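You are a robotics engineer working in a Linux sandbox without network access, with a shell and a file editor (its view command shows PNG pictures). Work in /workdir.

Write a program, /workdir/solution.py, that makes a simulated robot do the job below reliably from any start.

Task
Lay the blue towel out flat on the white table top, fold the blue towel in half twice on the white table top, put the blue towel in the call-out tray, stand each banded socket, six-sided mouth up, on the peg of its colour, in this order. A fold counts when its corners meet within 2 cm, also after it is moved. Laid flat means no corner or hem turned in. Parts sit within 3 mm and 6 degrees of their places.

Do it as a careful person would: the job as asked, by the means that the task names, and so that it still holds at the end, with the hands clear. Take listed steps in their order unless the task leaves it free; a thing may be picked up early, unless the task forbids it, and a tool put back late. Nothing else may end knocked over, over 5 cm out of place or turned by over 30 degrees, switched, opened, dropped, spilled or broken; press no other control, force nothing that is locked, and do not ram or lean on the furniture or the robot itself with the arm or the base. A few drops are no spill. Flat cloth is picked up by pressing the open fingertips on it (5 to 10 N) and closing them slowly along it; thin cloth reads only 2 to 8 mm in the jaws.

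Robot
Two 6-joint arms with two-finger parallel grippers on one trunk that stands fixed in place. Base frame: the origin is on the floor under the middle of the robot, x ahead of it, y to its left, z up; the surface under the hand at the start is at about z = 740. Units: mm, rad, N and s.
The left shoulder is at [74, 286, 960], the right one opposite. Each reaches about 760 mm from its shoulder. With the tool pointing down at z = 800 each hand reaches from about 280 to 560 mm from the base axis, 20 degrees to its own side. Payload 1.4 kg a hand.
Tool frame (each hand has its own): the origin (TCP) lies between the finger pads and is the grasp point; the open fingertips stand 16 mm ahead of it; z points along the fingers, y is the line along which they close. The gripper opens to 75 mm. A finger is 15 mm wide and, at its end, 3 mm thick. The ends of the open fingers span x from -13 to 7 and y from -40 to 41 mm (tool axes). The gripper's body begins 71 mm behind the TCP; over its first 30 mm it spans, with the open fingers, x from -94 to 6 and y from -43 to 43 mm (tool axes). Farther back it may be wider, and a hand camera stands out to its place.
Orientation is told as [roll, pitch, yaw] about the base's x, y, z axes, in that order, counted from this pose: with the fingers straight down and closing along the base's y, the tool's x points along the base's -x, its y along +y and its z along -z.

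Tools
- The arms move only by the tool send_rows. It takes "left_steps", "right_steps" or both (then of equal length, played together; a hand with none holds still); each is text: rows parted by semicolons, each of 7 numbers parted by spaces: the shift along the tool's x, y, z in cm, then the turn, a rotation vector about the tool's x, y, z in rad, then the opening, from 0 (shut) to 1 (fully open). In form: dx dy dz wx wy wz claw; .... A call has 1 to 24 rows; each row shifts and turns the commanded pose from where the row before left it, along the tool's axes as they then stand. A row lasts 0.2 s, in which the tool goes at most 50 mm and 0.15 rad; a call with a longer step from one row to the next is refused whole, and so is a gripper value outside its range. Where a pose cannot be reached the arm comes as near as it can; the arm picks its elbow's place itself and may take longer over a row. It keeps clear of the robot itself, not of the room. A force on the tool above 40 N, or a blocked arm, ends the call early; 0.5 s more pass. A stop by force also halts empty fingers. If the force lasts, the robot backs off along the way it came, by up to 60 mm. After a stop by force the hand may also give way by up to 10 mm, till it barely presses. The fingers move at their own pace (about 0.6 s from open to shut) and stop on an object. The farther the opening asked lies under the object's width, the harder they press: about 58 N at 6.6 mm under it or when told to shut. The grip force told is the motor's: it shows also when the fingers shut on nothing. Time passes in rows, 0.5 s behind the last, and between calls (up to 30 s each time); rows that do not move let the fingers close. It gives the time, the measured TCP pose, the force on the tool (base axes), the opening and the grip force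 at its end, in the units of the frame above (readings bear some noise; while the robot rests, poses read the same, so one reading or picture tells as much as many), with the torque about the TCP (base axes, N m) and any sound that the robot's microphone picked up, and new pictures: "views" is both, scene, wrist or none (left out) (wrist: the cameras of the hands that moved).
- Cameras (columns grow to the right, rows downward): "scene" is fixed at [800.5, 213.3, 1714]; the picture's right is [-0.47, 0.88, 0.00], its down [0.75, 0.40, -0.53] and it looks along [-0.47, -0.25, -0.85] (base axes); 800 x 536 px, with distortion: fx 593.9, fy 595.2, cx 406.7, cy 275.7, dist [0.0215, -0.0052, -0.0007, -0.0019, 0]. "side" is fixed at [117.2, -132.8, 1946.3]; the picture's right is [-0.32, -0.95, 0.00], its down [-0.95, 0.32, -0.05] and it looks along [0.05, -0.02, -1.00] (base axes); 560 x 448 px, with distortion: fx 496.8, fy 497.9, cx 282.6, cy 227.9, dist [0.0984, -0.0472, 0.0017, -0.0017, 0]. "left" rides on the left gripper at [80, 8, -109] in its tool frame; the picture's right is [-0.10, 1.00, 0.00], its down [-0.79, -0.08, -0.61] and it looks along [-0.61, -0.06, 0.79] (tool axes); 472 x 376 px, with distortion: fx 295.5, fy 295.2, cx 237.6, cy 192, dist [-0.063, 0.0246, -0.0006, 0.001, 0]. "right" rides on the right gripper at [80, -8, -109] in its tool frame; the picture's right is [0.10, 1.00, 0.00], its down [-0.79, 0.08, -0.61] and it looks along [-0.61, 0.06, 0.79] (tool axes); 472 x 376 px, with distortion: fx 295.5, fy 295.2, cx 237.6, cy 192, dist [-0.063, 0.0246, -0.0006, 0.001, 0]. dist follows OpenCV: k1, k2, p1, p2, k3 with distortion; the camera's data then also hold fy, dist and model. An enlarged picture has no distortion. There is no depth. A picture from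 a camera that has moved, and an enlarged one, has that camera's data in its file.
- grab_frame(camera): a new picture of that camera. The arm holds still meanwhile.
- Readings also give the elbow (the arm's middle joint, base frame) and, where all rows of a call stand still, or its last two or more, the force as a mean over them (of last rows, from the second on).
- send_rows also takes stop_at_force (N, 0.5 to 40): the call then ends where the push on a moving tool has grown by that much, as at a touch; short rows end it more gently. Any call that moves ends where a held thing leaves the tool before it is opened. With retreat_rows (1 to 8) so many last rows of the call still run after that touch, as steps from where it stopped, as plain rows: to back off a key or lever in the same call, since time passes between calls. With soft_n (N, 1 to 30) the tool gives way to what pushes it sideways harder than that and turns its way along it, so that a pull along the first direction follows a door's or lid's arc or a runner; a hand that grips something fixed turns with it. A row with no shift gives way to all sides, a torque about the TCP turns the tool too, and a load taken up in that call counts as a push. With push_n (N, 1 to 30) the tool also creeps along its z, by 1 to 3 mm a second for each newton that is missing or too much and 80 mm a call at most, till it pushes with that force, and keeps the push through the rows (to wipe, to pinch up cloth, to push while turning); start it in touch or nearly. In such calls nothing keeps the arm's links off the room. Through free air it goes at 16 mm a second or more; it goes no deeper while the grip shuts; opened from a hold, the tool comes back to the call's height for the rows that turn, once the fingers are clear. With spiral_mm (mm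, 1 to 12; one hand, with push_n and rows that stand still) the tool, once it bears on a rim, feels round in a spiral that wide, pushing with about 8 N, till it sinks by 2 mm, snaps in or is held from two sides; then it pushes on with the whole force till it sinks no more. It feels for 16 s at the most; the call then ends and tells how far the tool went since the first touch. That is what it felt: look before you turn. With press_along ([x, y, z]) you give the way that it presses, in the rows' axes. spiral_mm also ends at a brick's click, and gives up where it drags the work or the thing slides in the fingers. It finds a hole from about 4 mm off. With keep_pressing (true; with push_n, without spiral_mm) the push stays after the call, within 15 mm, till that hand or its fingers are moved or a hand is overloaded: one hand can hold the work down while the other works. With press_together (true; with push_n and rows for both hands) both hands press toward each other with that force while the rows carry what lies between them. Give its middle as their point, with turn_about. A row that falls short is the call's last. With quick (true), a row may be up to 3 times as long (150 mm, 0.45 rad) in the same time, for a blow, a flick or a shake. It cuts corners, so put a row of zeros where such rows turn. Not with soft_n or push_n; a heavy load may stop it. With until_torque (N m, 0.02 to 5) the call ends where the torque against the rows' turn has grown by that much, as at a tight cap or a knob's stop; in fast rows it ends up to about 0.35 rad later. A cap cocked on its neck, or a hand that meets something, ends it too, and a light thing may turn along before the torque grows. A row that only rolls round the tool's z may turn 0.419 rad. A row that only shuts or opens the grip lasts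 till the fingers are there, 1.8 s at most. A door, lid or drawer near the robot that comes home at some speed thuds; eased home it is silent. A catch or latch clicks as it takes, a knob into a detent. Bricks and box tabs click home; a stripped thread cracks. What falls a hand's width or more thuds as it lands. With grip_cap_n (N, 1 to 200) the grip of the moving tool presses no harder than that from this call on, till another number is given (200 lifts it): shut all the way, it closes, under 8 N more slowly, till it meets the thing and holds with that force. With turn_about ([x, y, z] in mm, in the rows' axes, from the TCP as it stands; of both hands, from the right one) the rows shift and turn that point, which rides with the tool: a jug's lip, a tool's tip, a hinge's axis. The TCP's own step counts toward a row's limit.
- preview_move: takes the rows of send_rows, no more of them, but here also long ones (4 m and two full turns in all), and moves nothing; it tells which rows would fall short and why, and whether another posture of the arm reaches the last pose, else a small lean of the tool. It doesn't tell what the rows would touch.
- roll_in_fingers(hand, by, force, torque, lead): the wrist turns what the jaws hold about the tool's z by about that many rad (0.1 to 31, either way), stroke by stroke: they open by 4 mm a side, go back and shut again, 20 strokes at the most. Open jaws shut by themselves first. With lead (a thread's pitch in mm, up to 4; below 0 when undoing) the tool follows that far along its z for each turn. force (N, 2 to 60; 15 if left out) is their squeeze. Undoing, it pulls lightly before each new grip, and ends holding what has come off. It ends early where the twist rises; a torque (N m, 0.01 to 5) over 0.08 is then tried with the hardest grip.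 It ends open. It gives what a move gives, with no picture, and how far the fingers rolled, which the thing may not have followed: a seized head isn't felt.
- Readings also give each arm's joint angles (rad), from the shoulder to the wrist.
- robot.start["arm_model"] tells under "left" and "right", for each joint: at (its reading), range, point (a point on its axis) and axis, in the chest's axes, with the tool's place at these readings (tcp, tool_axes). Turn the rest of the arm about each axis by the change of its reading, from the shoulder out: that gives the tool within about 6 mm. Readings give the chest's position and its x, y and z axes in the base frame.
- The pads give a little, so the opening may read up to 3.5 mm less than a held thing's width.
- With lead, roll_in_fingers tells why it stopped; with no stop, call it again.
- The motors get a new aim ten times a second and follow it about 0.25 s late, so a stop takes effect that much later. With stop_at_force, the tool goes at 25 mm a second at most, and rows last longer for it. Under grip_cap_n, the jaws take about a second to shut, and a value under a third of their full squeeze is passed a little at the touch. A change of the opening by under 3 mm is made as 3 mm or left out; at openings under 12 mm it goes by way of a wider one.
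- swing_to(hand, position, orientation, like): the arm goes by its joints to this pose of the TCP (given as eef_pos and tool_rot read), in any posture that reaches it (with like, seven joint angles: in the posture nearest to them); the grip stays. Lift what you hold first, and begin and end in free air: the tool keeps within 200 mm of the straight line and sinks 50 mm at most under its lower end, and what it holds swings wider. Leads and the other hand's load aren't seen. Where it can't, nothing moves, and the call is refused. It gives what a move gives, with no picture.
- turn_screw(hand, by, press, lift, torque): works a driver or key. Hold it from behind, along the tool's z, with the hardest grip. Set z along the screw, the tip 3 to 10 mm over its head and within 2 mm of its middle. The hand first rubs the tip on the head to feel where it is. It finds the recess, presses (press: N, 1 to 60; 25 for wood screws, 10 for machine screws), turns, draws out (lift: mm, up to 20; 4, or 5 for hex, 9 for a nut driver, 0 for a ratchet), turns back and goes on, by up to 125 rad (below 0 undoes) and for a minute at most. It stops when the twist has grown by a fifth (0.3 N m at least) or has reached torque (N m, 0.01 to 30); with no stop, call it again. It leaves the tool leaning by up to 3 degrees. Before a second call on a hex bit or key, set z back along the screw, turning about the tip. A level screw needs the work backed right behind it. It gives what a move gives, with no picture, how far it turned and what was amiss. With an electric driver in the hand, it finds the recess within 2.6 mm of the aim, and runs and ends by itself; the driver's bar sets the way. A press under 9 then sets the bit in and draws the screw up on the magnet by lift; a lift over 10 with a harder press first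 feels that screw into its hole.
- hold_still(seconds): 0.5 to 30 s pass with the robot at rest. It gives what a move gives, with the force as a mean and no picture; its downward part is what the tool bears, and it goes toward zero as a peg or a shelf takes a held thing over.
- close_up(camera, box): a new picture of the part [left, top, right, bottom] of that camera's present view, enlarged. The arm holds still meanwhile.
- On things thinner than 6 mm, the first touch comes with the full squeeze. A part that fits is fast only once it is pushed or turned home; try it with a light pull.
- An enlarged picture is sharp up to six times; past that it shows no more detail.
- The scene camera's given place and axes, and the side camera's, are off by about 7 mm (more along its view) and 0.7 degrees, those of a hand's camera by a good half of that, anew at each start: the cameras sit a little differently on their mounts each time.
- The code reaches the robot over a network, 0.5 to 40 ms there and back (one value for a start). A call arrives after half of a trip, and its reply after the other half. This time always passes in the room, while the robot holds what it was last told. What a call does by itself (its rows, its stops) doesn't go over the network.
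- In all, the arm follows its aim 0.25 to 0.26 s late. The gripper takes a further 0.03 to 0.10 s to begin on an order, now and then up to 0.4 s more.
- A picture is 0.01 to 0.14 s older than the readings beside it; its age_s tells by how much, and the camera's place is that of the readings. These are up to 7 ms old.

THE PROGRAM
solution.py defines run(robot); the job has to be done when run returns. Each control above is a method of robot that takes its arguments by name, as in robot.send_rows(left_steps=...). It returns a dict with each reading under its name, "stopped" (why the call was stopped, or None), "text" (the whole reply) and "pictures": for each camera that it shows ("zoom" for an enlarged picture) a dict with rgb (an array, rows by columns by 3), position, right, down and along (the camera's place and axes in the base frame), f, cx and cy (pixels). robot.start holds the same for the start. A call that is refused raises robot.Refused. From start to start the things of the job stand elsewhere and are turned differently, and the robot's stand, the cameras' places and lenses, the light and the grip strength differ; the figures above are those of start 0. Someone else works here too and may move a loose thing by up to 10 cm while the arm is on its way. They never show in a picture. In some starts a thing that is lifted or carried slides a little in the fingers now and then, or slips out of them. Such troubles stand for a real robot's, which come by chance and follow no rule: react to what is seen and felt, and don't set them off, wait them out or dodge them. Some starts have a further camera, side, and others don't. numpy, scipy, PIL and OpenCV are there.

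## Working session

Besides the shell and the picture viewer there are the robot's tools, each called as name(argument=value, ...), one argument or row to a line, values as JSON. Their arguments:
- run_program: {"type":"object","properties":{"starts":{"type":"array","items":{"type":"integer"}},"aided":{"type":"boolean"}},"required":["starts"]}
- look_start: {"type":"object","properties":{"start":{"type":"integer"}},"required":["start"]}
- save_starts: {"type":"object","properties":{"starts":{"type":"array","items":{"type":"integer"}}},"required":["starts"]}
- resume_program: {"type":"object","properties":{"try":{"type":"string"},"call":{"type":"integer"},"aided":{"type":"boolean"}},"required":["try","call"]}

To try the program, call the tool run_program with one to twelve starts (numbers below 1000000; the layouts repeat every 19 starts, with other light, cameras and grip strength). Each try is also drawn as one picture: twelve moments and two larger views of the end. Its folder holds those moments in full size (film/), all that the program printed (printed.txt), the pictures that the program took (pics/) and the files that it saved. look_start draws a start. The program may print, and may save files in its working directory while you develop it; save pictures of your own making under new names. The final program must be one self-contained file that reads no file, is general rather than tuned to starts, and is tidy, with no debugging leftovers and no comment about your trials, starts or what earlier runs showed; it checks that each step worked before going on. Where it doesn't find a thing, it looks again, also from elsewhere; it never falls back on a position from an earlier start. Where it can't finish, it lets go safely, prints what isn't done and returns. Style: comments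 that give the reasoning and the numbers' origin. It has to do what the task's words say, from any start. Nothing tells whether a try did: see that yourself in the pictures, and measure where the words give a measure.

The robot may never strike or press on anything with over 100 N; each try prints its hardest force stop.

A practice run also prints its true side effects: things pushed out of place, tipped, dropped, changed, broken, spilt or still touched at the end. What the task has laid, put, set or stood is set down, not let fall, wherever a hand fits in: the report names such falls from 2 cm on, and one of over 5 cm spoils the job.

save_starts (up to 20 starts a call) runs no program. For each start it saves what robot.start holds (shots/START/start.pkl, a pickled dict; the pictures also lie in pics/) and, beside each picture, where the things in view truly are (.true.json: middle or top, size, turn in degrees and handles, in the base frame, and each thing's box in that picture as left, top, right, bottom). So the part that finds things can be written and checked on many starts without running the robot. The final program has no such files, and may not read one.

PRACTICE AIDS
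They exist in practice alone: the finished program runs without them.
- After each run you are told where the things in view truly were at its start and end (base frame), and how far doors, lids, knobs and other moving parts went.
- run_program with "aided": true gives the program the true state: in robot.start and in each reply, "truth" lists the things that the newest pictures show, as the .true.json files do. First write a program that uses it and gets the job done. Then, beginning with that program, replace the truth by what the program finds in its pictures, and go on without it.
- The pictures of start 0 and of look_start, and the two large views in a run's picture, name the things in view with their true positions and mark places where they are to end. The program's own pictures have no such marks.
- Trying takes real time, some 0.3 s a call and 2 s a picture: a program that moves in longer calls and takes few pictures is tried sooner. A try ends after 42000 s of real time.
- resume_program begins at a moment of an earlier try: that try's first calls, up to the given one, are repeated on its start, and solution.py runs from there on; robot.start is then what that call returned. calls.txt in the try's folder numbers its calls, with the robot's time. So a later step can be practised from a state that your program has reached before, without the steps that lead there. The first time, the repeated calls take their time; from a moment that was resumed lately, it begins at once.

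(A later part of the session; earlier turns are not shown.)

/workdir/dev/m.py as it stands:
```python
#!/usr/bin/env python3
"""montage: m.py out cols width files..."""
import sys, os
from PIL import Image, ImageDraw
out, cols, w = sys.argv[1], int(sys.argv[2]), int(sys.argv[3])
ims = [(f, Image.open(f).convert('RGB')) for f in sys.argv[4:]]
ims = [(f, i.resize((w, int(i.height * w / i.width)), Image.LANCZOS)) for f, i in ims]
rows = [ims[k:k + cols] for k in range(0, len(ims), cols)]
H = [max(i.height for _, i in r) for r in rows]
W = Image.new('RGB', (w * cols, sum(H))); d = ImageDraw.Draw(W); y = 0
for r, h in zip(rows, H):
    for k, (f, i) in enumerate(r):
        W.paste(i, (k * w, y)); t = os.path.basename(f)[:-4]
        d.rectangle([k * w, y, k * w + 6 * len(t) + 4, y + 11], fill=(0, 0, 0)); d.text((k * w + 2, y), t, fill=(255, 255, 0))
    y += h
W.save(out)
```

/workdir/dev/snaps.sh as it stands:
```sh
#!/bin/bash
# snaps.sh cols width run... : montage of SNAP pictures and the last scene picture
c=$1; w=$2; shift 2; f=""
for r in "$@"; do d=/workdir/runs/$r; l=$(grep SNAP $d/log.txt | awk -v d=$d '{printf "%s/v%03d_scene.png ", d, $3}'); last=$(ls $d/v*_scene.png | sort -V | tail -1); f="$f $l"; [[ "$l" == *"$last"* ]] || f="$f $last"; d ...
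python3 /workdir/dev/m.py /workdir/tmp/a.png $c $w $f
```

resume_program(
  try="021_start11",
  call=149,
  aided=true,
)

```text
start 11: the program ran to its end; ended at 296 s after 14 calls; force stops 0; side effects: none; picture: runs/032_start11/film.png
truly, at the start (base frame, mm): blue towel middle [380.0, 81.0, 762.0], its own corners [[442.0, 212.0, 750.0], [391.0, 98.0, 741.0], [326.0, -54.0, 742.0], [319.0, 144.0, 741.0]], 26% lying open; white table top top [500.0, -170.0, 740.0], turned 90.0 degrees; call-out tray top [479.0, 380.0, 744.0], turned -90.0 degrees; red banded socket middle [186.0, 226.0, 755.0], turned 98.0 degrees; blue banded socket middle [188.0, 301.0, 755.0], turned -37.0 degrees; green banded socket middle [267.0, 415.0, 755.0], turned -116.0 degrees; yellow banded socket middle [253.0, 507.0, 755.0], turned -16.0 degrees; purple banded socket middle [233.0, 207.0, 755.0], turned -58.0 degrees; orange banded socket middle [184.0, 567.0, 755.0], turned -99.0 degrees; white banded socket middle [208.0, 497.0, 755.0], turned -42.0 degrees; black banded socket middle [271.0, 333.0, 755.0], turned -57.0 degrees; pink banded socket middle [261.0, 458.0, 755.0], turned -102.0 degrees; call-out tray middle [445.0, 380.0, 754.0], turned -90.0 degrees
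truly, at the end (base frame, mm): blue towel middle [297.0, -217.0, 743.0], its own corners [[366.0, -17.0, 743.0], [355.0, -4.0, 741.0], [363.0, -429.0, 741.0], [373.0, -413.0, 741.0]], 49% lying open; white table top top [500.0, -170.0, 740.0], turned 90.0 degrees; call-out tray top [479.0, 380.0, 744.0], turned -90.0 degrees; red banded socket middle [186.0, 226.0, 755.0], turned 98.0 degrees; blue banded socket middle [188.0, 301.0, 755.0], turned -37.0 degrees; green banded socket middle [267.0, 415.0, 755.0], turned -116.0 degrees; yellow banded socket middle [253.0, 507.0, 755.0], turned -16.0 degrees; purple banded socket middle [233.0, 207.0, 755.0], turned -58.0 degrees; orange banded socket middle [184.0, 567.0, 755.0], turned -99.0 degrees; white banded socket middle [208.0, 497.0, 755.0], turned -42.0 degrees; black banded socket middle [271.0, 333.0, 755.0], turned -57.0 degrees; pink banded socket middle [261.0, 458.0, 755.0], turned -102.0 degrees; guide plate middle [276.0, 725.0, 748.0], turned -90.0 degrees
EXP {'run': '021_start11', 'call': 149, 'o': 56, 'f': 15, 'shut': 6}
```

resume_program(
  try="021_start11",
  call=149,
  aided=true,
)

```text
start 11: the program ran to its end; ended at 301 s after 14 calls; force stops 0; side effects: blue towel is still touched; picture: runs/033_start11/film.png
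truly, at the start (base frame, mm): blue towel middle [380.0, 81.0, 762.0], its own corners [[442.0, 212.0, 750.0], [391.0, 98.0, 741.0], [326.0, -54.0, 742.0], [319.0, 144.0, 741.0]], 26% lying open; white table top top [500.0, -170.0, 740.0], turned 90.0 degrees; call-out tray top [479.0, 380.0, 744.0], turned -90.0 degrees; red banded socket middle [186.0, 226.0, 755.0], turned 98.0 degrees; blue banded socket middle [188.0, 301.0, 755.0], turned -37.0 degrees; green banded socket middle [267.0, 415.0, 755.0], turned -116.0 degrees; yellow banded socket middle [253.0, 507.0, 755.0], turned -16.0 degrees; purple banded socket middle [233.0, 207.0, 755.0], turned -58.0 degrees; orange banded socket middle [184.0, 567.0, 755.0], turned -99.0 degrees; white banded socket middle [208.0, 497.0, 755.0], turned -42.0 degrees; black banded socket middle [271.0, 333.0, 755.0], turned -57.0 degrees; pink banded socket middle [261.0, 458.0, 755.0], turned -102.0 degrees; call-out tray middle [445.0, 380.0, 754.0], turned -90.0 degrees
truly, at the end (base frame, mm): blue towel middle [297.0, -212.0, 889.0], its own corners [[373.0, -207.0, 790.0], [355.0, -214.0, 779.0], [361.0, -216.0, 782.0], [352.0, -218.0, 794.0]], 7% lying open; white table top top [500.0, -170.0, 740.0], turned 90.0 degrees; call-out tray top [479.0, 380.0, 744.0], turned -90.0 degrees; red banded socket middle [186.0, 226.0, 755.0], turned 98.0 degrees; blue banded socket middle [188.0, 301.0, 755.0], turned -37.0 degrees; green banded socket middle [267.0, 415.0, 755.0], turned -116.0 degrees; yellow banded socket middle [253.0, 507.0, 755.0], turned -16.0 degrees; purple banded socket middle [233.0, 207.0, 755.0], turned -58.0 degrees; orange banded socket middle [184.0, 567.0, 755.0], turned -99.0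 degrees; white banded socket middle [208.0, 497.0, 755.0], turned -42.0 degrees; black banded socket middle [271.0, 333.0, 755.0], turned -57.0 degrees; pink banded socket middle [261.0, 458.0, 755.0], turned -102.0 degrees; guide plate middle [276.0, 725.0, 748.0], turned -90.0 degrees
EXP {'run': '021_start11', 'call': 149, 'o': 56, 'f': 15, 'a': 28}
```

resume_program(
  try="021_start11",
  call=149,
  aided=true,
)

```text
start 11: the program ran to its end; ended at 295 s after 14 calls; force stops 0; side effects: none; picture: runs/034_start11/film.png
truly, at the start (base frame, mm): blue towel middle [380.0, 81.0, 762.0], its own corners [[442.0, 212.0, 750.0], [391.0, 98.0, 741.0], [326.0, -54.0, 742.0], [319.0, 144.0, 741.0]], 26% lying open; white table top top [500.0, -170.0, 740.0], turned 90.0 degrees; call-out tray top [479.0, 380.0, 744.0], turned -90.0 degrees; red banded socket middle [186.0, 226.0, 755.0], turned 98.0 degrees; blue banded socket middle [188.0, 301.0, 755.0], turned -37.0 degrees; green banded socket middle [267.0, 415.0, 755.0], turned -116.0 degrees; yellow banded socket middle [253.0, 507.0, 755.0], turned -16.0 degrees; purple banded socket middle [233.0, 207.0, 755.0], turned -58.0 degrees; orange banded socket middle [184.0, 567.0, 755.0], turned -99.0 degrees; white banded socket middle [208.0, 497.0, 755.0], turned -42.0 degrees; black banded socket middle [271.0, 333.0, 755.0], turned -57.0 degrees; pink banded socket middle [261.0, 458.0, 755.0], turned -102.0 degrees; call-out tray middle [445.0, 380.0, 754.0], turned -90.0 degrees
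truly, at the end (base frame, mm): blue towel middle [298.0, -217.0, 745.0], its own corners [[372.0, -34.0, 743.0], [362.0, -22.0, 741.0], [366.0, -413.0, 741.0], [376.0, -398.0, 741.0]], 46% lying open; white table top top [500.0, -170.0, 740.0], turned 90.0 degrees; call-out tray top [479.0, 380.0, 744.0], turned -90.0 degrees; red banded socket middle [186.0, 226.0, 755.0], turned 98.0 degrees; blue banded socket middle [188.0, 301.0, 755.0], turned -37.0 degrees; green banded socket middle [267.0, 415.0, 755.0], turned -116.0 degrees; yellow banded socket middle [253.0, 507.0, 755.0], turned -16.0 degrees; purple banded socket middle [233.0, 207.0, 755.0], turned -58.0 degrees; orange banded socket middle [184.0, 567.0, 755.0], turned -99.0 degrees; white banded socket middle [208.0, 497.0, 755.0], turned -42.0 degrees; black banded socket middle [271.0, 333.0, 755.0], turned -57.0 degrees; pink banded socket middle [261.0, 458.0, 755.0], turned -102.0 degrees; guide plate middle [276.0, 725.0, 748.0], turned -90.0 degrees
EXP {'run': '021_start11', 'call': 149, 'o': 46, 'f': 20, 'shut': 6, 'a': 12}
```

```bash
cd /workdir; for r in 031 032 033 034; do grep -E 'EXP|REP|stopped' runs/${r}_start11/log.txt | cut -c1-150; done; dev/snaps.sh 6 280 031_start11 032_start11 033_start11 034_start11
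```

```text
EXP {'run': '021_start11', 'call': 149, 'o': 46, 'f': 20}
  #158 t290 r10 r [282,-214,738] F[1,0,4] o27.1 g0 stopped in row 3 (right hand): the held thing left the tool; the commanded pose is now the measured
REP closed o5.3 g6 along [23,11,-12,-21] out [90,80,74,86] down [-6,-4,-4,-4] spread 415
REP low o2.0 g54 along [36,11,-8,-30] out [96,80,73,91] down [47,49,49,49] spread 419
REP hang o2.0 g54 along [-11,-51,58,12] out [71,-20,-18,66] down [196,235,235,194] spread 119
EXP {'run': '021_start11', 'call': 149, 'o': 56, 'f': 15, 'shut': 6}
REP closed o6.6 g0 along [19,11,-12,-18] out [84,78,73,84] down [-6,-4,-4,-4] spread 415
REP low o6.4 g0 along [20,7,-6,-15] out [86,76,72,82] down [48,50,50,50] spread 425
REP hang o6.4 g0 along [-199,-212,213,197] out [89,78,75,85] down [234,236,236,236] spread 425
EXP {'run': '021_start11', 'call': 149, 'o': 56, 'f': 15, 'a': 28}
REP closed o6.4 g8 along [23,23,-27,-28] out [59,56,48,55] down [-7,-5,-5,-5] spread 388
REP low o2.9 g54 along [39,39,-43,-46] out [59,55,40,48] down [47,49,49,49] spread 356
REP hang o2.9 g54 along [-9,-2,0,3] out [60,41,48,39] down [186,197,194,182] spread 25
EXP {'run': '021_start11', 'call': 149, 'o': 46, 'f': 20, 'shut': 6, 'a': 12}
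REP closed o6.2 g10 along [22,21,-23,-22] out [76,71,65,73] down [-6,-4,-4,-4] spread 394
REP low o5.3 g0 along [30,25,-22,-23] out [76,70,63,71] down [45,47,47,47] spread 391
REP hang o5.3 g0 along [-182,-194,197,182] out [82,72,66,76] down [234,236,236,236] spread 391
```

View /workdir/tmp/a.png

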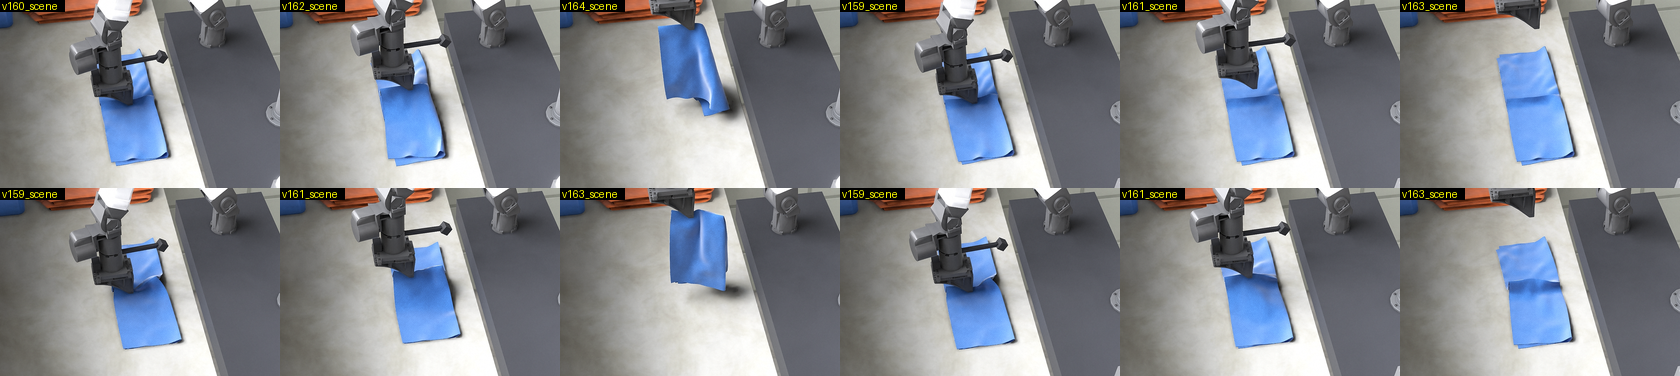

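```bash
cd /workdir && wc -l src/*.py dev/*.py
```

```text
   144 src/10_geometry.py
    80 src/20_view.py
   242 src/30_rig.py
   268 src/40_rail.py
    70 src/45_table.py
   153 src/50_outline.py
   187 src/60_towel.py
   212 src/62_lay.py
   130 src/64_fold.py
    31 src/80_job.py
    17 dev/cal1.py
    79 dev/cal2.py
    61 dev/cal3.py
    65 dev/cal4.py
  1517 dev/core.py
    90 dev/debug.py
    40 dev/kin.py
    60 dev/lib0.py
    16 dev/m.py
    17 dev/off.py
    23 dev/p10.py
    18 dev/p11.py
    21 dev/p12.py
    16 dev/p13.py
    33 dev/p14.py
    73 dev/p15.py
    14 dev/p16.py
    14 dev/p17.py
    36 dev/p18.py
    17 dev/p19.py
    10 dev/p6.py
    36 dev/p7.py
    48 dev/p8.py
    22 dev/p9.py
    75 dev/pc.py
    45 dev/probe1.py
    22 dev/probe2.py
    22 dev/probe3.py
    22 dev/probe4.py
     8 dev/probe5.py
     4 dev/q.py
    16 dev/sheet.py
    13 dev/t1.py
    16 dev/t10.py
    20 dev/t11.py
     9 dev/t2.py
     8 dev/t3.py
    23 dev/t4.py
    11 dev/t5.py
    15 dev/t6.py
    10 dev/t7.py
    23 dev/t8.py
    17 dev/t9.py
  4239 total
```

```bash
cd /workdir && cat src/10_geometry.py src/20_view.py src/30_rig.py
```

```text
import cv2
import numpy as np
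from scipy import ndimage
from scipy.optimize import least_squares, linear_sum_assignment
from scipy.spatial.transform import Rotation

HANDS = ('left', 'right')
UP = np.array([0.0, 0.0, 1.0])
TABLE_Z = 740.0  # given in the task


# ----------------------------------------------------------------------------------------------
# Geometry and the arms' kinematics
# ----------------------------------------------------------------------------------------------

def rot(v):
    """Rotation matrix of a rotation vector."""
    return cv2.Rodrigues(np.asarray(v, float))[0]


def rotvec(R):
    return Rotation.from_matrix(R).as_rotvec()


def unit(v):
    v = np.asarray(v, float)
    return v / max(np.linalg.norm(v), 1e-9)


def dist(a, b):
    """Distance on the table, heights left aside."""
    return np.hypot(*np.moveaxis(np.asarray(a, float)[..., :2] - np.asarray(b, float)[..., :2], -1, 0))


def at_height(p, z):
    p = np.asarray(p, float)
    return np.concatenate([p[..., :2], np.broadcast_to(np.asarray(z, float)[..., None], p.shape[:-1] + (1,))], -1)


def heading(v):
    return np.arctan2(v[1], v[0])


def toward(angle):
    return np.array([np.cos(angle), np.sin(angle), 0.0])


def wrap(angle):
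    return (angle + np.pi) % (2 * np.pi) - np.pi


FINGERS_DOWN = np.diag([-1.0, 1.0, -1.0])


def aim(yaw, lean=0.0):
    """Tool axes with the fingers leaning from straight down toward `yaw`; the jaws close level."""
    return rot([0, 0, yaw]) @ rot([0, -lean, 0]) @ FINGERS_DOWN


# Link lengths and joint ranges as robot.start["arm_model"] gives them. The joints are taken as
# base turn, shoulder, elbow, wrist pitch, wrist yaw and roll.
SHOULDER = {'left': np.array([60.0, 300.0, 960.0]), 'right': np.array([60.0, -300.0, 960.0])}
SHOULDER_OUT, UPPER_ARM, FOREARM, FOREARM_BEND, WRIST = 20.0, 264.0, 252.24, 0.2402, 74.0
WRIST_TO_TCP = np.array([43.6, 0.0, 166.5])
JOINT_LOW = np.array([-2.58, -1.535, FOREARM_BEND, -1.535, -1.535, -2.059])
JOINT_HIGH = np.array([2.58, 2.059, 3.054, 1.535, 1.535, 2.059])


def chain(hand, q):
    """Places of shoulder, elbow, wrist pitch, wrist yaw and TCP, and the tool's axes."""
    R = rot([0, 0, q[0]])
    points = [SHOULDER[hand] + R[:, 0] * SHOULDER_OUT]
    for length, pitch in ((UPPER_ARM, q[1]), (FOREARM, q[1] + q[2] - FOREARM_BEND), (WRIST, q[1] + q[2] + q[3])):
        points.append(points[-1] + length * (np.sin(pitch) * R[:, 0] + np.cos(pitch) * UP))
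    R = R @ rot([0, q[1] + q[2] + q[3], 0]) @ rot([-q[4], 0, 0]) @ rot([0, 0, q[5]])
    return np.array(points + [points[-1] + R @ WRIST_TO_TCP]), R


def joints_for(hand, p, R):
    """Closed-form inverse of chain(), elbow up. Out of reach, the elbow comes out past its stop."""
    w = p - R @ WRIST_TO_TCP - SHOULDER[hand]
    turn = heading(w)
    out, side, z = toward(turn), toward(turn + np.pi / 2), R[:, 2]
    pitch = np.arctan2(z @ out, z[2]) % (2 * np.pi)
    r, h = w @ out - SHOULDER_OUT - WRIST * np.sin(pitch), w[2] - WRIST * np.cos(pitch)
    c = (r * r + h * h - UPPER_ARM ** 2 - FOREARM ** 2) / (2 * UPPER_ARM * FOREARM)
    bend = np.arccos(max(c, -1.0)) if c <= 1 else 1 - c
    shoulder = np.arctan2(r, h) - np.arctan2(FOREARM * np.sin(bend), UPPER_ARM + FOREARM * np.cos(bend))
    x0 = out * np.cos(pitch) - UP * np.sin(pitch)
    return np.array([turn, shoulder, bend + FOREARM_BEND, pitch - shoulder - bend - FOREARM_BEND,
                     np.arcsin(np.clip(z @ side, -1, 1)), np.arctan2(R[:, 0] @ np.cross(z, x0), R[:, 0] @ x0)])


class Arm:
    """Converts between what the motors read and where the hand truly is.

    The task says that the two differ by millimetres and 2 to 6 degrees. That is modelled by a zero
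    error of each joint, sag of the three pitch joints in step with the hand's lever about them,
    a shift of the whole arm and an error of the camera's mount. `error` holds these 18 numbers.
    """
    SPREAD = np.r_[0.02, 0.02, 0.02, 0.05, 0.05, 0.05,  # joint zeros, rad
                   0.02, 0.02, 0.02,                    # sag, rad per metre of lever
                   2.0, 2.0, 2.0,                       # shift, mm
                   3.0, 3.0, 4.0, 0.006, 0.006, 0.006]  # mount: "a good half" of 7 mm and 0.7 degrees
    USUAL = np.r_[np.zeros(6), 0.02, 0.02, 0.02, np.zeros(9)]

    def __init__(self, hand, start):
        self.hand = hand
        self.error = self.USUAL.copy()
        p, R = self.read(start)
        view = View(start['pictures'][hand])
        self.mount = R.T @ (view.p - p), R.T @ view.R

    def read(self, reply):
        return (np.array(reply[self.hand + '_eef_pos'], float),
                Rotation.from_euler('xyz', reply[self.hand + '_tool_rot']).as_matrix() @ FINGERS_DOWN)

    def joint_error(self, q, error):
        points, _ = chain(self.hand, q)
        levers = (points[4] - points[:3]) @ toward(q[0]) / 1000
        return error[:6] + np.r_[0, error[6:9] * levers, 0, 0]

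    def true_pose(self, q, error=None):
        error = self.error if error is None else error
        points, R = chain(self.hand, q + self.joint_error(q, error))
        return points[4] + error[9:12], R

    def motor_joints(self, p, R):
        q = joints_for(self.hand, p - self.error[9:12], R)
        return q - self.joint_error(q - self.error[:6], self.error)

    def room(self, p, R):
        """How far (rad) the nearest joint stays from its stop; below zero the pose is out of reach."""
        q = self.motor_joints(p, R)
        return min((q - JOINT_LOW).min(), (JOINT_HIGH - q).min())

    def camera_in_tool(self, error=None):
        error = self.error if error is None else error
        return self.mount[0] + error[12:15], rot(error[15:18]) @ self.mount[1]

    def camera_pose(self, q, error=None):
        p, R = self.true_pose(q, error)
        place, axes = self.camera_in_tool(error)
        return p + R @ place, R @ axes


# ----------------------------------------------------------------------------------------------
# Pictures
# ----------------------------------------------------------------------------------------------

class View:
    """A picture with its lens and its camera's pose (the reported one, unless another is given)."""

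    def __init__(self, picture, p=None, R=None):
        self.picture = picture
        self.rgb = picture['rgb']
        self.size = np.array(self.rgb.shape[1::-1])
        self.focal = np.array([picture['f'], picture.get('fy', picture['f'])])
        self.centre = np.array([picture['cx'], picture['cy']])
        self.lens = np.asarray(picture.get('dist', np.zeros(5)), float)
        if R is None:
            p = np.array(picture['position'], float)
            R = Rotation.from_matrix(np.stack([picture[k] for k in ('right', 'down', 'along')], 1)).as_matrix()
        self.p, self.R = p, R

    def moved(self, step, about):
        """The same picture as if taken from a pose shifted by step[:3] and turned by step[3:]."""
        Q = rot(step[3:])
        return View(self.picture, about + Q @ (self.p - about) + step[:3], Q @ self.R)

    def pixels(self, points):
        d = (np.asarray(points, float) - self.p) @ self.R
        z = np.maximum(d[..., 2], 1.0)
        x, y = d[..., 0] / z, d[..., 1] / z
        if self.lens.any():
            k1, k2, p1, p2, _ = self.lens
            r2 = np.minimum(x * x + y * y, 1.5)  # the polynomial folds back far outside the picture
            k = 1 + k1 * r2 + k2 * r2 * r2
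            x, y = x * k + 2 * p1 * x * y + p2 * (r2 + 2 * x * x), y * k + p1 * (r2 + 2 * y * y) + 2 * p2 * x * y
        return np.stack([x, y], -1) * self.focal + self.centre

    def shows(self, points, border=0):
        uv = self.pixels(points)
        return ((uv >= border) & (uv <= self.size - 1 - border)).all(-1)

    def rays(self, pixels):
        xy = (np.asarray(pixels, float) - self.centre) / self.focal
        if self.lens.any():
            xy = cv2.undistortPoints(xy.reshape(-1, 1, 2), np.eye(3), self.lens).reshape(xy.shape)
        return np.concatenate([xy, np.ones_like(xy[..., :1])], -1) @ self.R.T

    def on_level(self, pixels, z):
        """Where the pixels' rays meet the level plane at height z."""
        d = self.rays(pixels)
        return self.p + d * ((z - self.p[2]) / np.minimum(d[..., 2], -1e-3))[..., None]

    def sample(self, points, image=None):
        """The image's values (colours, unless another image is given) at points; NaN outside."""
        uv = self.pixels(points).astype(np.float32)
        shape = uv.shape[:-1]
        uv = uv.reshape(shape[0], -1, 2)
        image = np.asarray(self.rgb if image is None else image, np.float32)
        out = cv2.remap(image, uv[..., 0], uv[..., 1], cv2.INTER_LINEAR, borderValue=(np.nan,) * 4)
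        return out.reshape(shape + image.shape[2:])


class Plan:
    """A square grid on a level plane, for pictures resampled as seen from straight above."""

    def __init__(self, centre, half, cell):
        self.cell = cell
        self.count = int(2 * half / cell) + 1
        self.origin = np.asarray(centre, float) - [half, half, 0]

    def points(self):
        steps = np.arange(self.count) * self.cell
        x, y = np.meshgrid(steps, steps)
        return self.origin + np.stack([x, y, np.zeros_like(x)], -1)

    def place(self, cells):
        return at_height(np.asarray(cells, float) * self.cell + self.origin[:2], self.origin[2])

    def cells(self, points):
        return (np.asarray(points, float)[..., :2] - self.origin[:2]) / self.cell


# ----------------------------------------------------------------------------------------------
# Moving and looking, in the true frame
# ----------------------------------------------------------------------------------------------

class GiveUp(Exception):
    """The job cannot be carried on; the text says why."""


FULL_OPENING = 75.0
FINGER_END = np.array([-3.0, 0.0, 16.0])  # middle of the fingers' ends in the tool frame (task)
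FINGER_APEX = np.array([[6.0, -39.3, 16.0], [6.0, 39.3, 16.0]])  # the open fingers' corners nearest the camera
ROWS_PER_CALL = 24
ROW_TURN = 0.12  # rad a row, under the 0.15 allowed
CHEST = np.array([[-130.0, -430.0, 780.0], [150.0, 430.0, 850.0]])  # the block that bears the arms, from pictures
# Points on the gripper's body (task), on the wrist behind it and on the camera's case, in the tool frame.
HAND_HULL = np.array([(x, y, z) for xs, ys, zs in (((-94, -37, 20), (-45, 0, 45), (-71, -101)), ((-85, 0), (-40, 40), (-140, -200)),
                                                   ((66, 97), (-24, 24), (-95, -125))) for x in xs for y in ys for z in zs], float)


def chest_gap(points):
    return np.linalg.norm(np.maximum(np.maximum(CHEST[0] - points, points - CHEST[1]), 0), axis=-1)


def yaw_of(R):
    return heading(np.cross(R[:, 1], UP))


def hull(tip, R):
    return tip + (HAND_HULL - FINGER_END) @ R.T


class Rig:
    """The robot with calibrated poses. A hand's pose is (place of the fingers' end, tool axes)."""

    def __init__(self, robot):
        self.robot = robot
        self.reply = robot.start
        self.arms = {hand: Arm(hand, robot.start) for hand in HANDS}
        self.fixed = {name: View(picture) for name, picture in robot.start['pictures'].items() if name not in HANDS}
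        self.lenses = {name: View(picture) for name, picture in robot.start['pictures'].items()}
        self.jaws = {hand: FULL_OPENING for hand in HANDS}
        self.ground = lambda points: TABLE_Z  # height of what stands under the points, once that is known

    def call(self, control, **arguments):
        reply = getattr(self.robot, control)(**arguments)
        if 'left_eef_pos' in reply:
            self.reply = reply
        return reply

    def joints(self, hand):
        return joints_for(hand, *self.arms[hand].read(self.reply))

    def pose(self, hand):
        p, R = self.arms[hand].true_pose(self.joints(hand))
        return p + R @ FINGER_END, R

    def tip(self, hand):
        return self.pose(hand)[0]

    def axes(self, hand):
        return self.pose(hand)[1]

    def opening(self, hand):
        return self.reply[hand + '_opening']

    def joints_at(self, hand, tip, R):
        return self.arms[hand].motor_joints(tip - R @ FINGER_END, R)

    def room(self, hand, tip, R):
        """How freely the hand takes the pose: rad to a joint's stop, with 100 mm to chest or table counted as 1."""
        points = hull(tip, R)
        gap = min(chest_gap(np.vstack([points, tip])).min() - 5, (points[:, 2] - self.ground(points)).min())
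        return min(self.arms[hand].room(tip - R @ FINGER_END, R), gap / 100)

    def body(self, hand, tip, R):
        """Points all along the arm and round the hand."""
        points, _ = chain(hand, self.joints_at(hand, tip, R))
        return np.vstack([np.linspace(a, b, 5) for a, b in zip(points, points[1:])] + [hull(tip, R)])

    def arm_gap(self, poses):
        """Between the two arms. Under some 45 mm the robot holds them back, and does not tell."""
        left, right = (self.body(hand, *(poses.get(hand) or self.pose(hand))) for hand in HANDS)
        return np.linalg.norm(left[:, None] - right, axis=-1).min()

    def leg(self, hand, begin, end, count):
        """Motor joints along a straight line, or along an even joint move if the line leaves the reach."""
        (p0, R0), (p1, R1) = begin, end
        parts = np.arange(1, count + 1) / count
        turn = rotvec(R0.T @ R1)
        line = np.array([self.joints_at(hand, p0 + s * (p1 - p0), R0 @ rot(s * turn)) for s in parts])
        first = self.joints_at(hand, p0, R0)
        jumps = np.abs(np.diff(np.vstack([first, line]), axis=0)).max()
        if (line > JOINT_LOW).all() and (line < JOINT_HIGH).all() and jumps < 0.5:
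            return line
        return first + parts[:, None] * (np.clip(line[-1], JOINT_LOW + 0.02, JOINT_HIGH - 0.02) - first)

    def move(self, paths, speed=200.0, rest=0, **options):
        """Leads the hands through their poses together, at `speed` mm a second at most.

        Each move starts from the measured pose, so what the soft joints fell short of before is
        made good. Returns the last reply; its "stopped" tells if the move ended early.
        """
        paths = {hand: [self.pose(hand)] + [self.within_reach(hand, *pose, margin=0.0) for pose in path] for hand, path in paths.items()}
        poses = {hand: [self.arms[hand].read(self.reply)] for hand in paths}
        for k in range(1, max(map(len, paths.values()))):
            ends = {hand: (path[min(k - 1, len(path) - 1)], path[min(k, len(path) - 1)]) for hand, path in paths.items()}
            count, over = 1, max(max(np.linalg.norm(b[0] - a[0]) / (0.2 * speed),
                                     np.linalg.norm(rotvec(a[1].T @ b[1])) / ROW_TURN) for a, b in ends.values())
            while True:
                count = max(1, int(np.ceil(count * over)))
                legs = {hand: [(points[4], R) for points, R in (chain(hand, q) for q in self.leg(hand, *ends[hand], count))]
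                        for hand in paths}
                over = max(max(np.linalg.norm(b[0] - a[0]) / 49, np.linalg.norm(rotvec(a[1].T @ b[1])) / 0.147)
                           for hand in paths for a, b in zip(poses[hand][-1:] + legs[hand], legs[hand]))
                if over <= 1:
                    break
            for hand in paths:
                poses[hand] += legs[hand]
        rows = {hand: [np.r_[a[1].T @ (b[0] - a[0]) / 10, rotvec(a[1].T @ b[1]), self.jaws[hand] / FULL_OPENING]
                       for a, b in zip(chain_, chain_[1:] + chain_[-1:] * rest)] for hand, chain_ in poses.items()}
        return self.send(rows, **options)

    def send(self, rows, **options):
        count = len(next(iter(rows.values())))
        for first in range(0, count, ROWS_PER_CALL):
            steps = {hand + '_steps': ';'.join(' '.join('%.5f' % v for v in row) for row in part[first:first + ROWS_PER_CALL])
                     for hand, part in rows.items()}
            reply = self.call('send_rows', **steps, **options)
            if reply['stopped']:
                break
        return reply

    def go(self, hand, tip, R=None, **options):
        return self.move({hand: [(np.asarray(tip, float), self.axes(hand) if R is None else R)]}, **options)

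    def shift(self, hands, by, **options):
        hands = [hands] if isinstance(hands, str) else hands
        return self.move({hand: [(self.tip(hand) + by, self.axes(hand))] for hand in hands}, **options)

    def set_jaws(self, hands, openings, **options):
        """One row for each opening (mm) while the hands stand still."""
        hands = [hands] if isinstance(hands, str) else hands
        self.jaws.update({hand: openings[-1] for hand in hands})
        return self.send({hand: [np.r_[np.zeros(6), o / FULL_OPENING] for o in openings] for hand in hands}, **options)

    def camera_pose(self, name):
        if name in HANDS:
            return self.arms[name].camera_pose(self.joints(name))
        return self.fixed[name].p, self.fixed[name].R

    def look(self, name):
        picture = self.call('grab_frame', camera=name)['pictures'][name]
        return View(picture, *self.camera_pose(name))

    def outlook(self, name):
        """The camera's present pose and lens, without taking a picture."""
        return View(self.lenses[name].picture, *self.camera_pose(name))

    def look_at(self, name, points):
        """An enlarged picture that just holds the points, as far as the camera covers them."""
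        whole = self.outlook(name)
        uv = np.clip(whole.pixels(points).reshape(-1, 2), 0, whole.size)
        share = np.clip((np.ptp(uv, axis=0) / whole.size).max(), 1 / 6, 1)  # sharp up to six times (task)
        half = share * whole.size / 2
        middle = np.clip((uv.min(0) + uv.max(0)) / 2, half, whole.size - half)
        box = [int(v) for v in np.r_[middle - half, middle + half]]
        picture = self.call('close_up', camera=name, box=box)['pictures']['zoom']
        return View(picture, *self.camera_pose(name))

    def parked(self, hand):
        """Swung out to its own side, a hand hides nothing of the table from the fixed cameras."""
        yaw = 1.6 if hand == 'left' else -1.6
        return at_height(SHOULDER[hand] + 260 * toward(yaw), 950), aim(yaw)

    def park(self, hands=HANDS):
        """Parks the hands together, and one by one if they stop each other."""
        for group in [hands] + [[hand] for hand in hands] * 2:
            away = [hand for hand in group if np.linalg.norm(self.tip(hand) - self.parked(hand)[0]) > 30]
            if away:
                self.jaws.update({hand: FULL_OPENING for hand in away})
                self.move({hand: self.way_to(hand, *self.parked(hand)) for hand in away}, speed=240)

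    def way_to(self, hand, tip, R, over=TABLE_Z + 130):
        """Poses that rise, travel and sink. The default height clears even the crumpled towel.

        The travel keeps on an arc round the shoulder, as a straight line could cut the chest.
        """
        now, R0 = self.pose(hand)
        way = []
        if now[2] < over - 15:
            way.append(self.within_reach(hand, at_height(now, over), R0))
        a, b = now - SHOULDER[hand], tip - SHOULDER[hand]
        if abs(wrap(heading(b) - heading(a))) > 0.9:
            q = (self.joints_at(hand, *(way[-1] if way else (now, R0)))
                 + self.joints_at(hand, *self.within_reach(hand, at_height(tip, max(over, tip[2])), R))) / 2
            p, middle = self.arms[hand].true_pose(q)
            way.append((p + middle @ FINGER_END, middle))
        if tip[2] < over - 15:
            way.append(self.within_reach(hand, at_height(tip, over), R))
        return way + [(tip, R)]

    def within_reach(self, hand, tip, R, margin=0.08):
        """The pose itself, or one with the fingers leaning outward, then raised, then drawn in, as little as needed."""
        outward = unit(at_height(tip - SHOULDER[hand], 0))
        for short in (0, 25, 50, 100):
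            for rise in range(0, 100, 12):
                for lean in np.arange(0, 1.5, 0.05):
                    pose = tip + rise * UP - short * outward, rot(np.cross(outward, UP) * lean) @ R
                    if self.room(hand, *pose) > margin:
                        return pose
        return tip, R

    def reached(self, hand, tip):
        return np.linalg.norm(self.tip(hand) - tip) < 15  # the soft joints rest up to a centimetre off (task)

    def clear_of_fingers(self, hand, view, points):
        """Which points the hand's camera sees past its open fingers."""
        place, axes = self.arms[hand].camera_in_tool()
        sight = (points - view.p) @ view.R @ axes.T
        # Where the sight lines pass the fingers' face that is turned to the camera.
        _, y, z = np.moveaxis(place + sight * ((FINGER_APEX[0, 0] - place[0]) / np.minimum(sight[..., :1], -1e-3)), -1, 0)
        return view.shows(points) & ((z > 24) | ((np.abs(y) < 32) & (z > -30)))

    def carry_poses(self, hand, points, yaw):
        """Poses through the points with one yaw, as near to the wanted one as the arm allows."""
        best = (np.inf, None)
        for turn in sorted(np.arange(-3.0, 3.1, 0.2), key=abs):
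            poses = [self.within_reach(hand, point, aim(yaw + turn)) for point in points]
            miss = max(np.linalg.norm(pose[0] - point) + 1000 * (self.room(hand, *pose) < 0.05) for pose, point in zip(poses, points))
            best = min(best, (miss + 25 * abs(turn), poses), key=lambda choice: choice[0])
            if best[0] <= 25 * abs(turn) + 5:
                break
        return best[1]

    def least_lean(self, hand, points, yaw):
        """The least lean with which level jaws reach all the points, or None."""
        for lean in list(np.arange(0, 0.85, 0.05)) + [-0.1, -0.2, -0.3]:
            if all(self.room(hand, point, aim(yaw, lean)) > 0.06 for point in points):
                return lean
        return None
```

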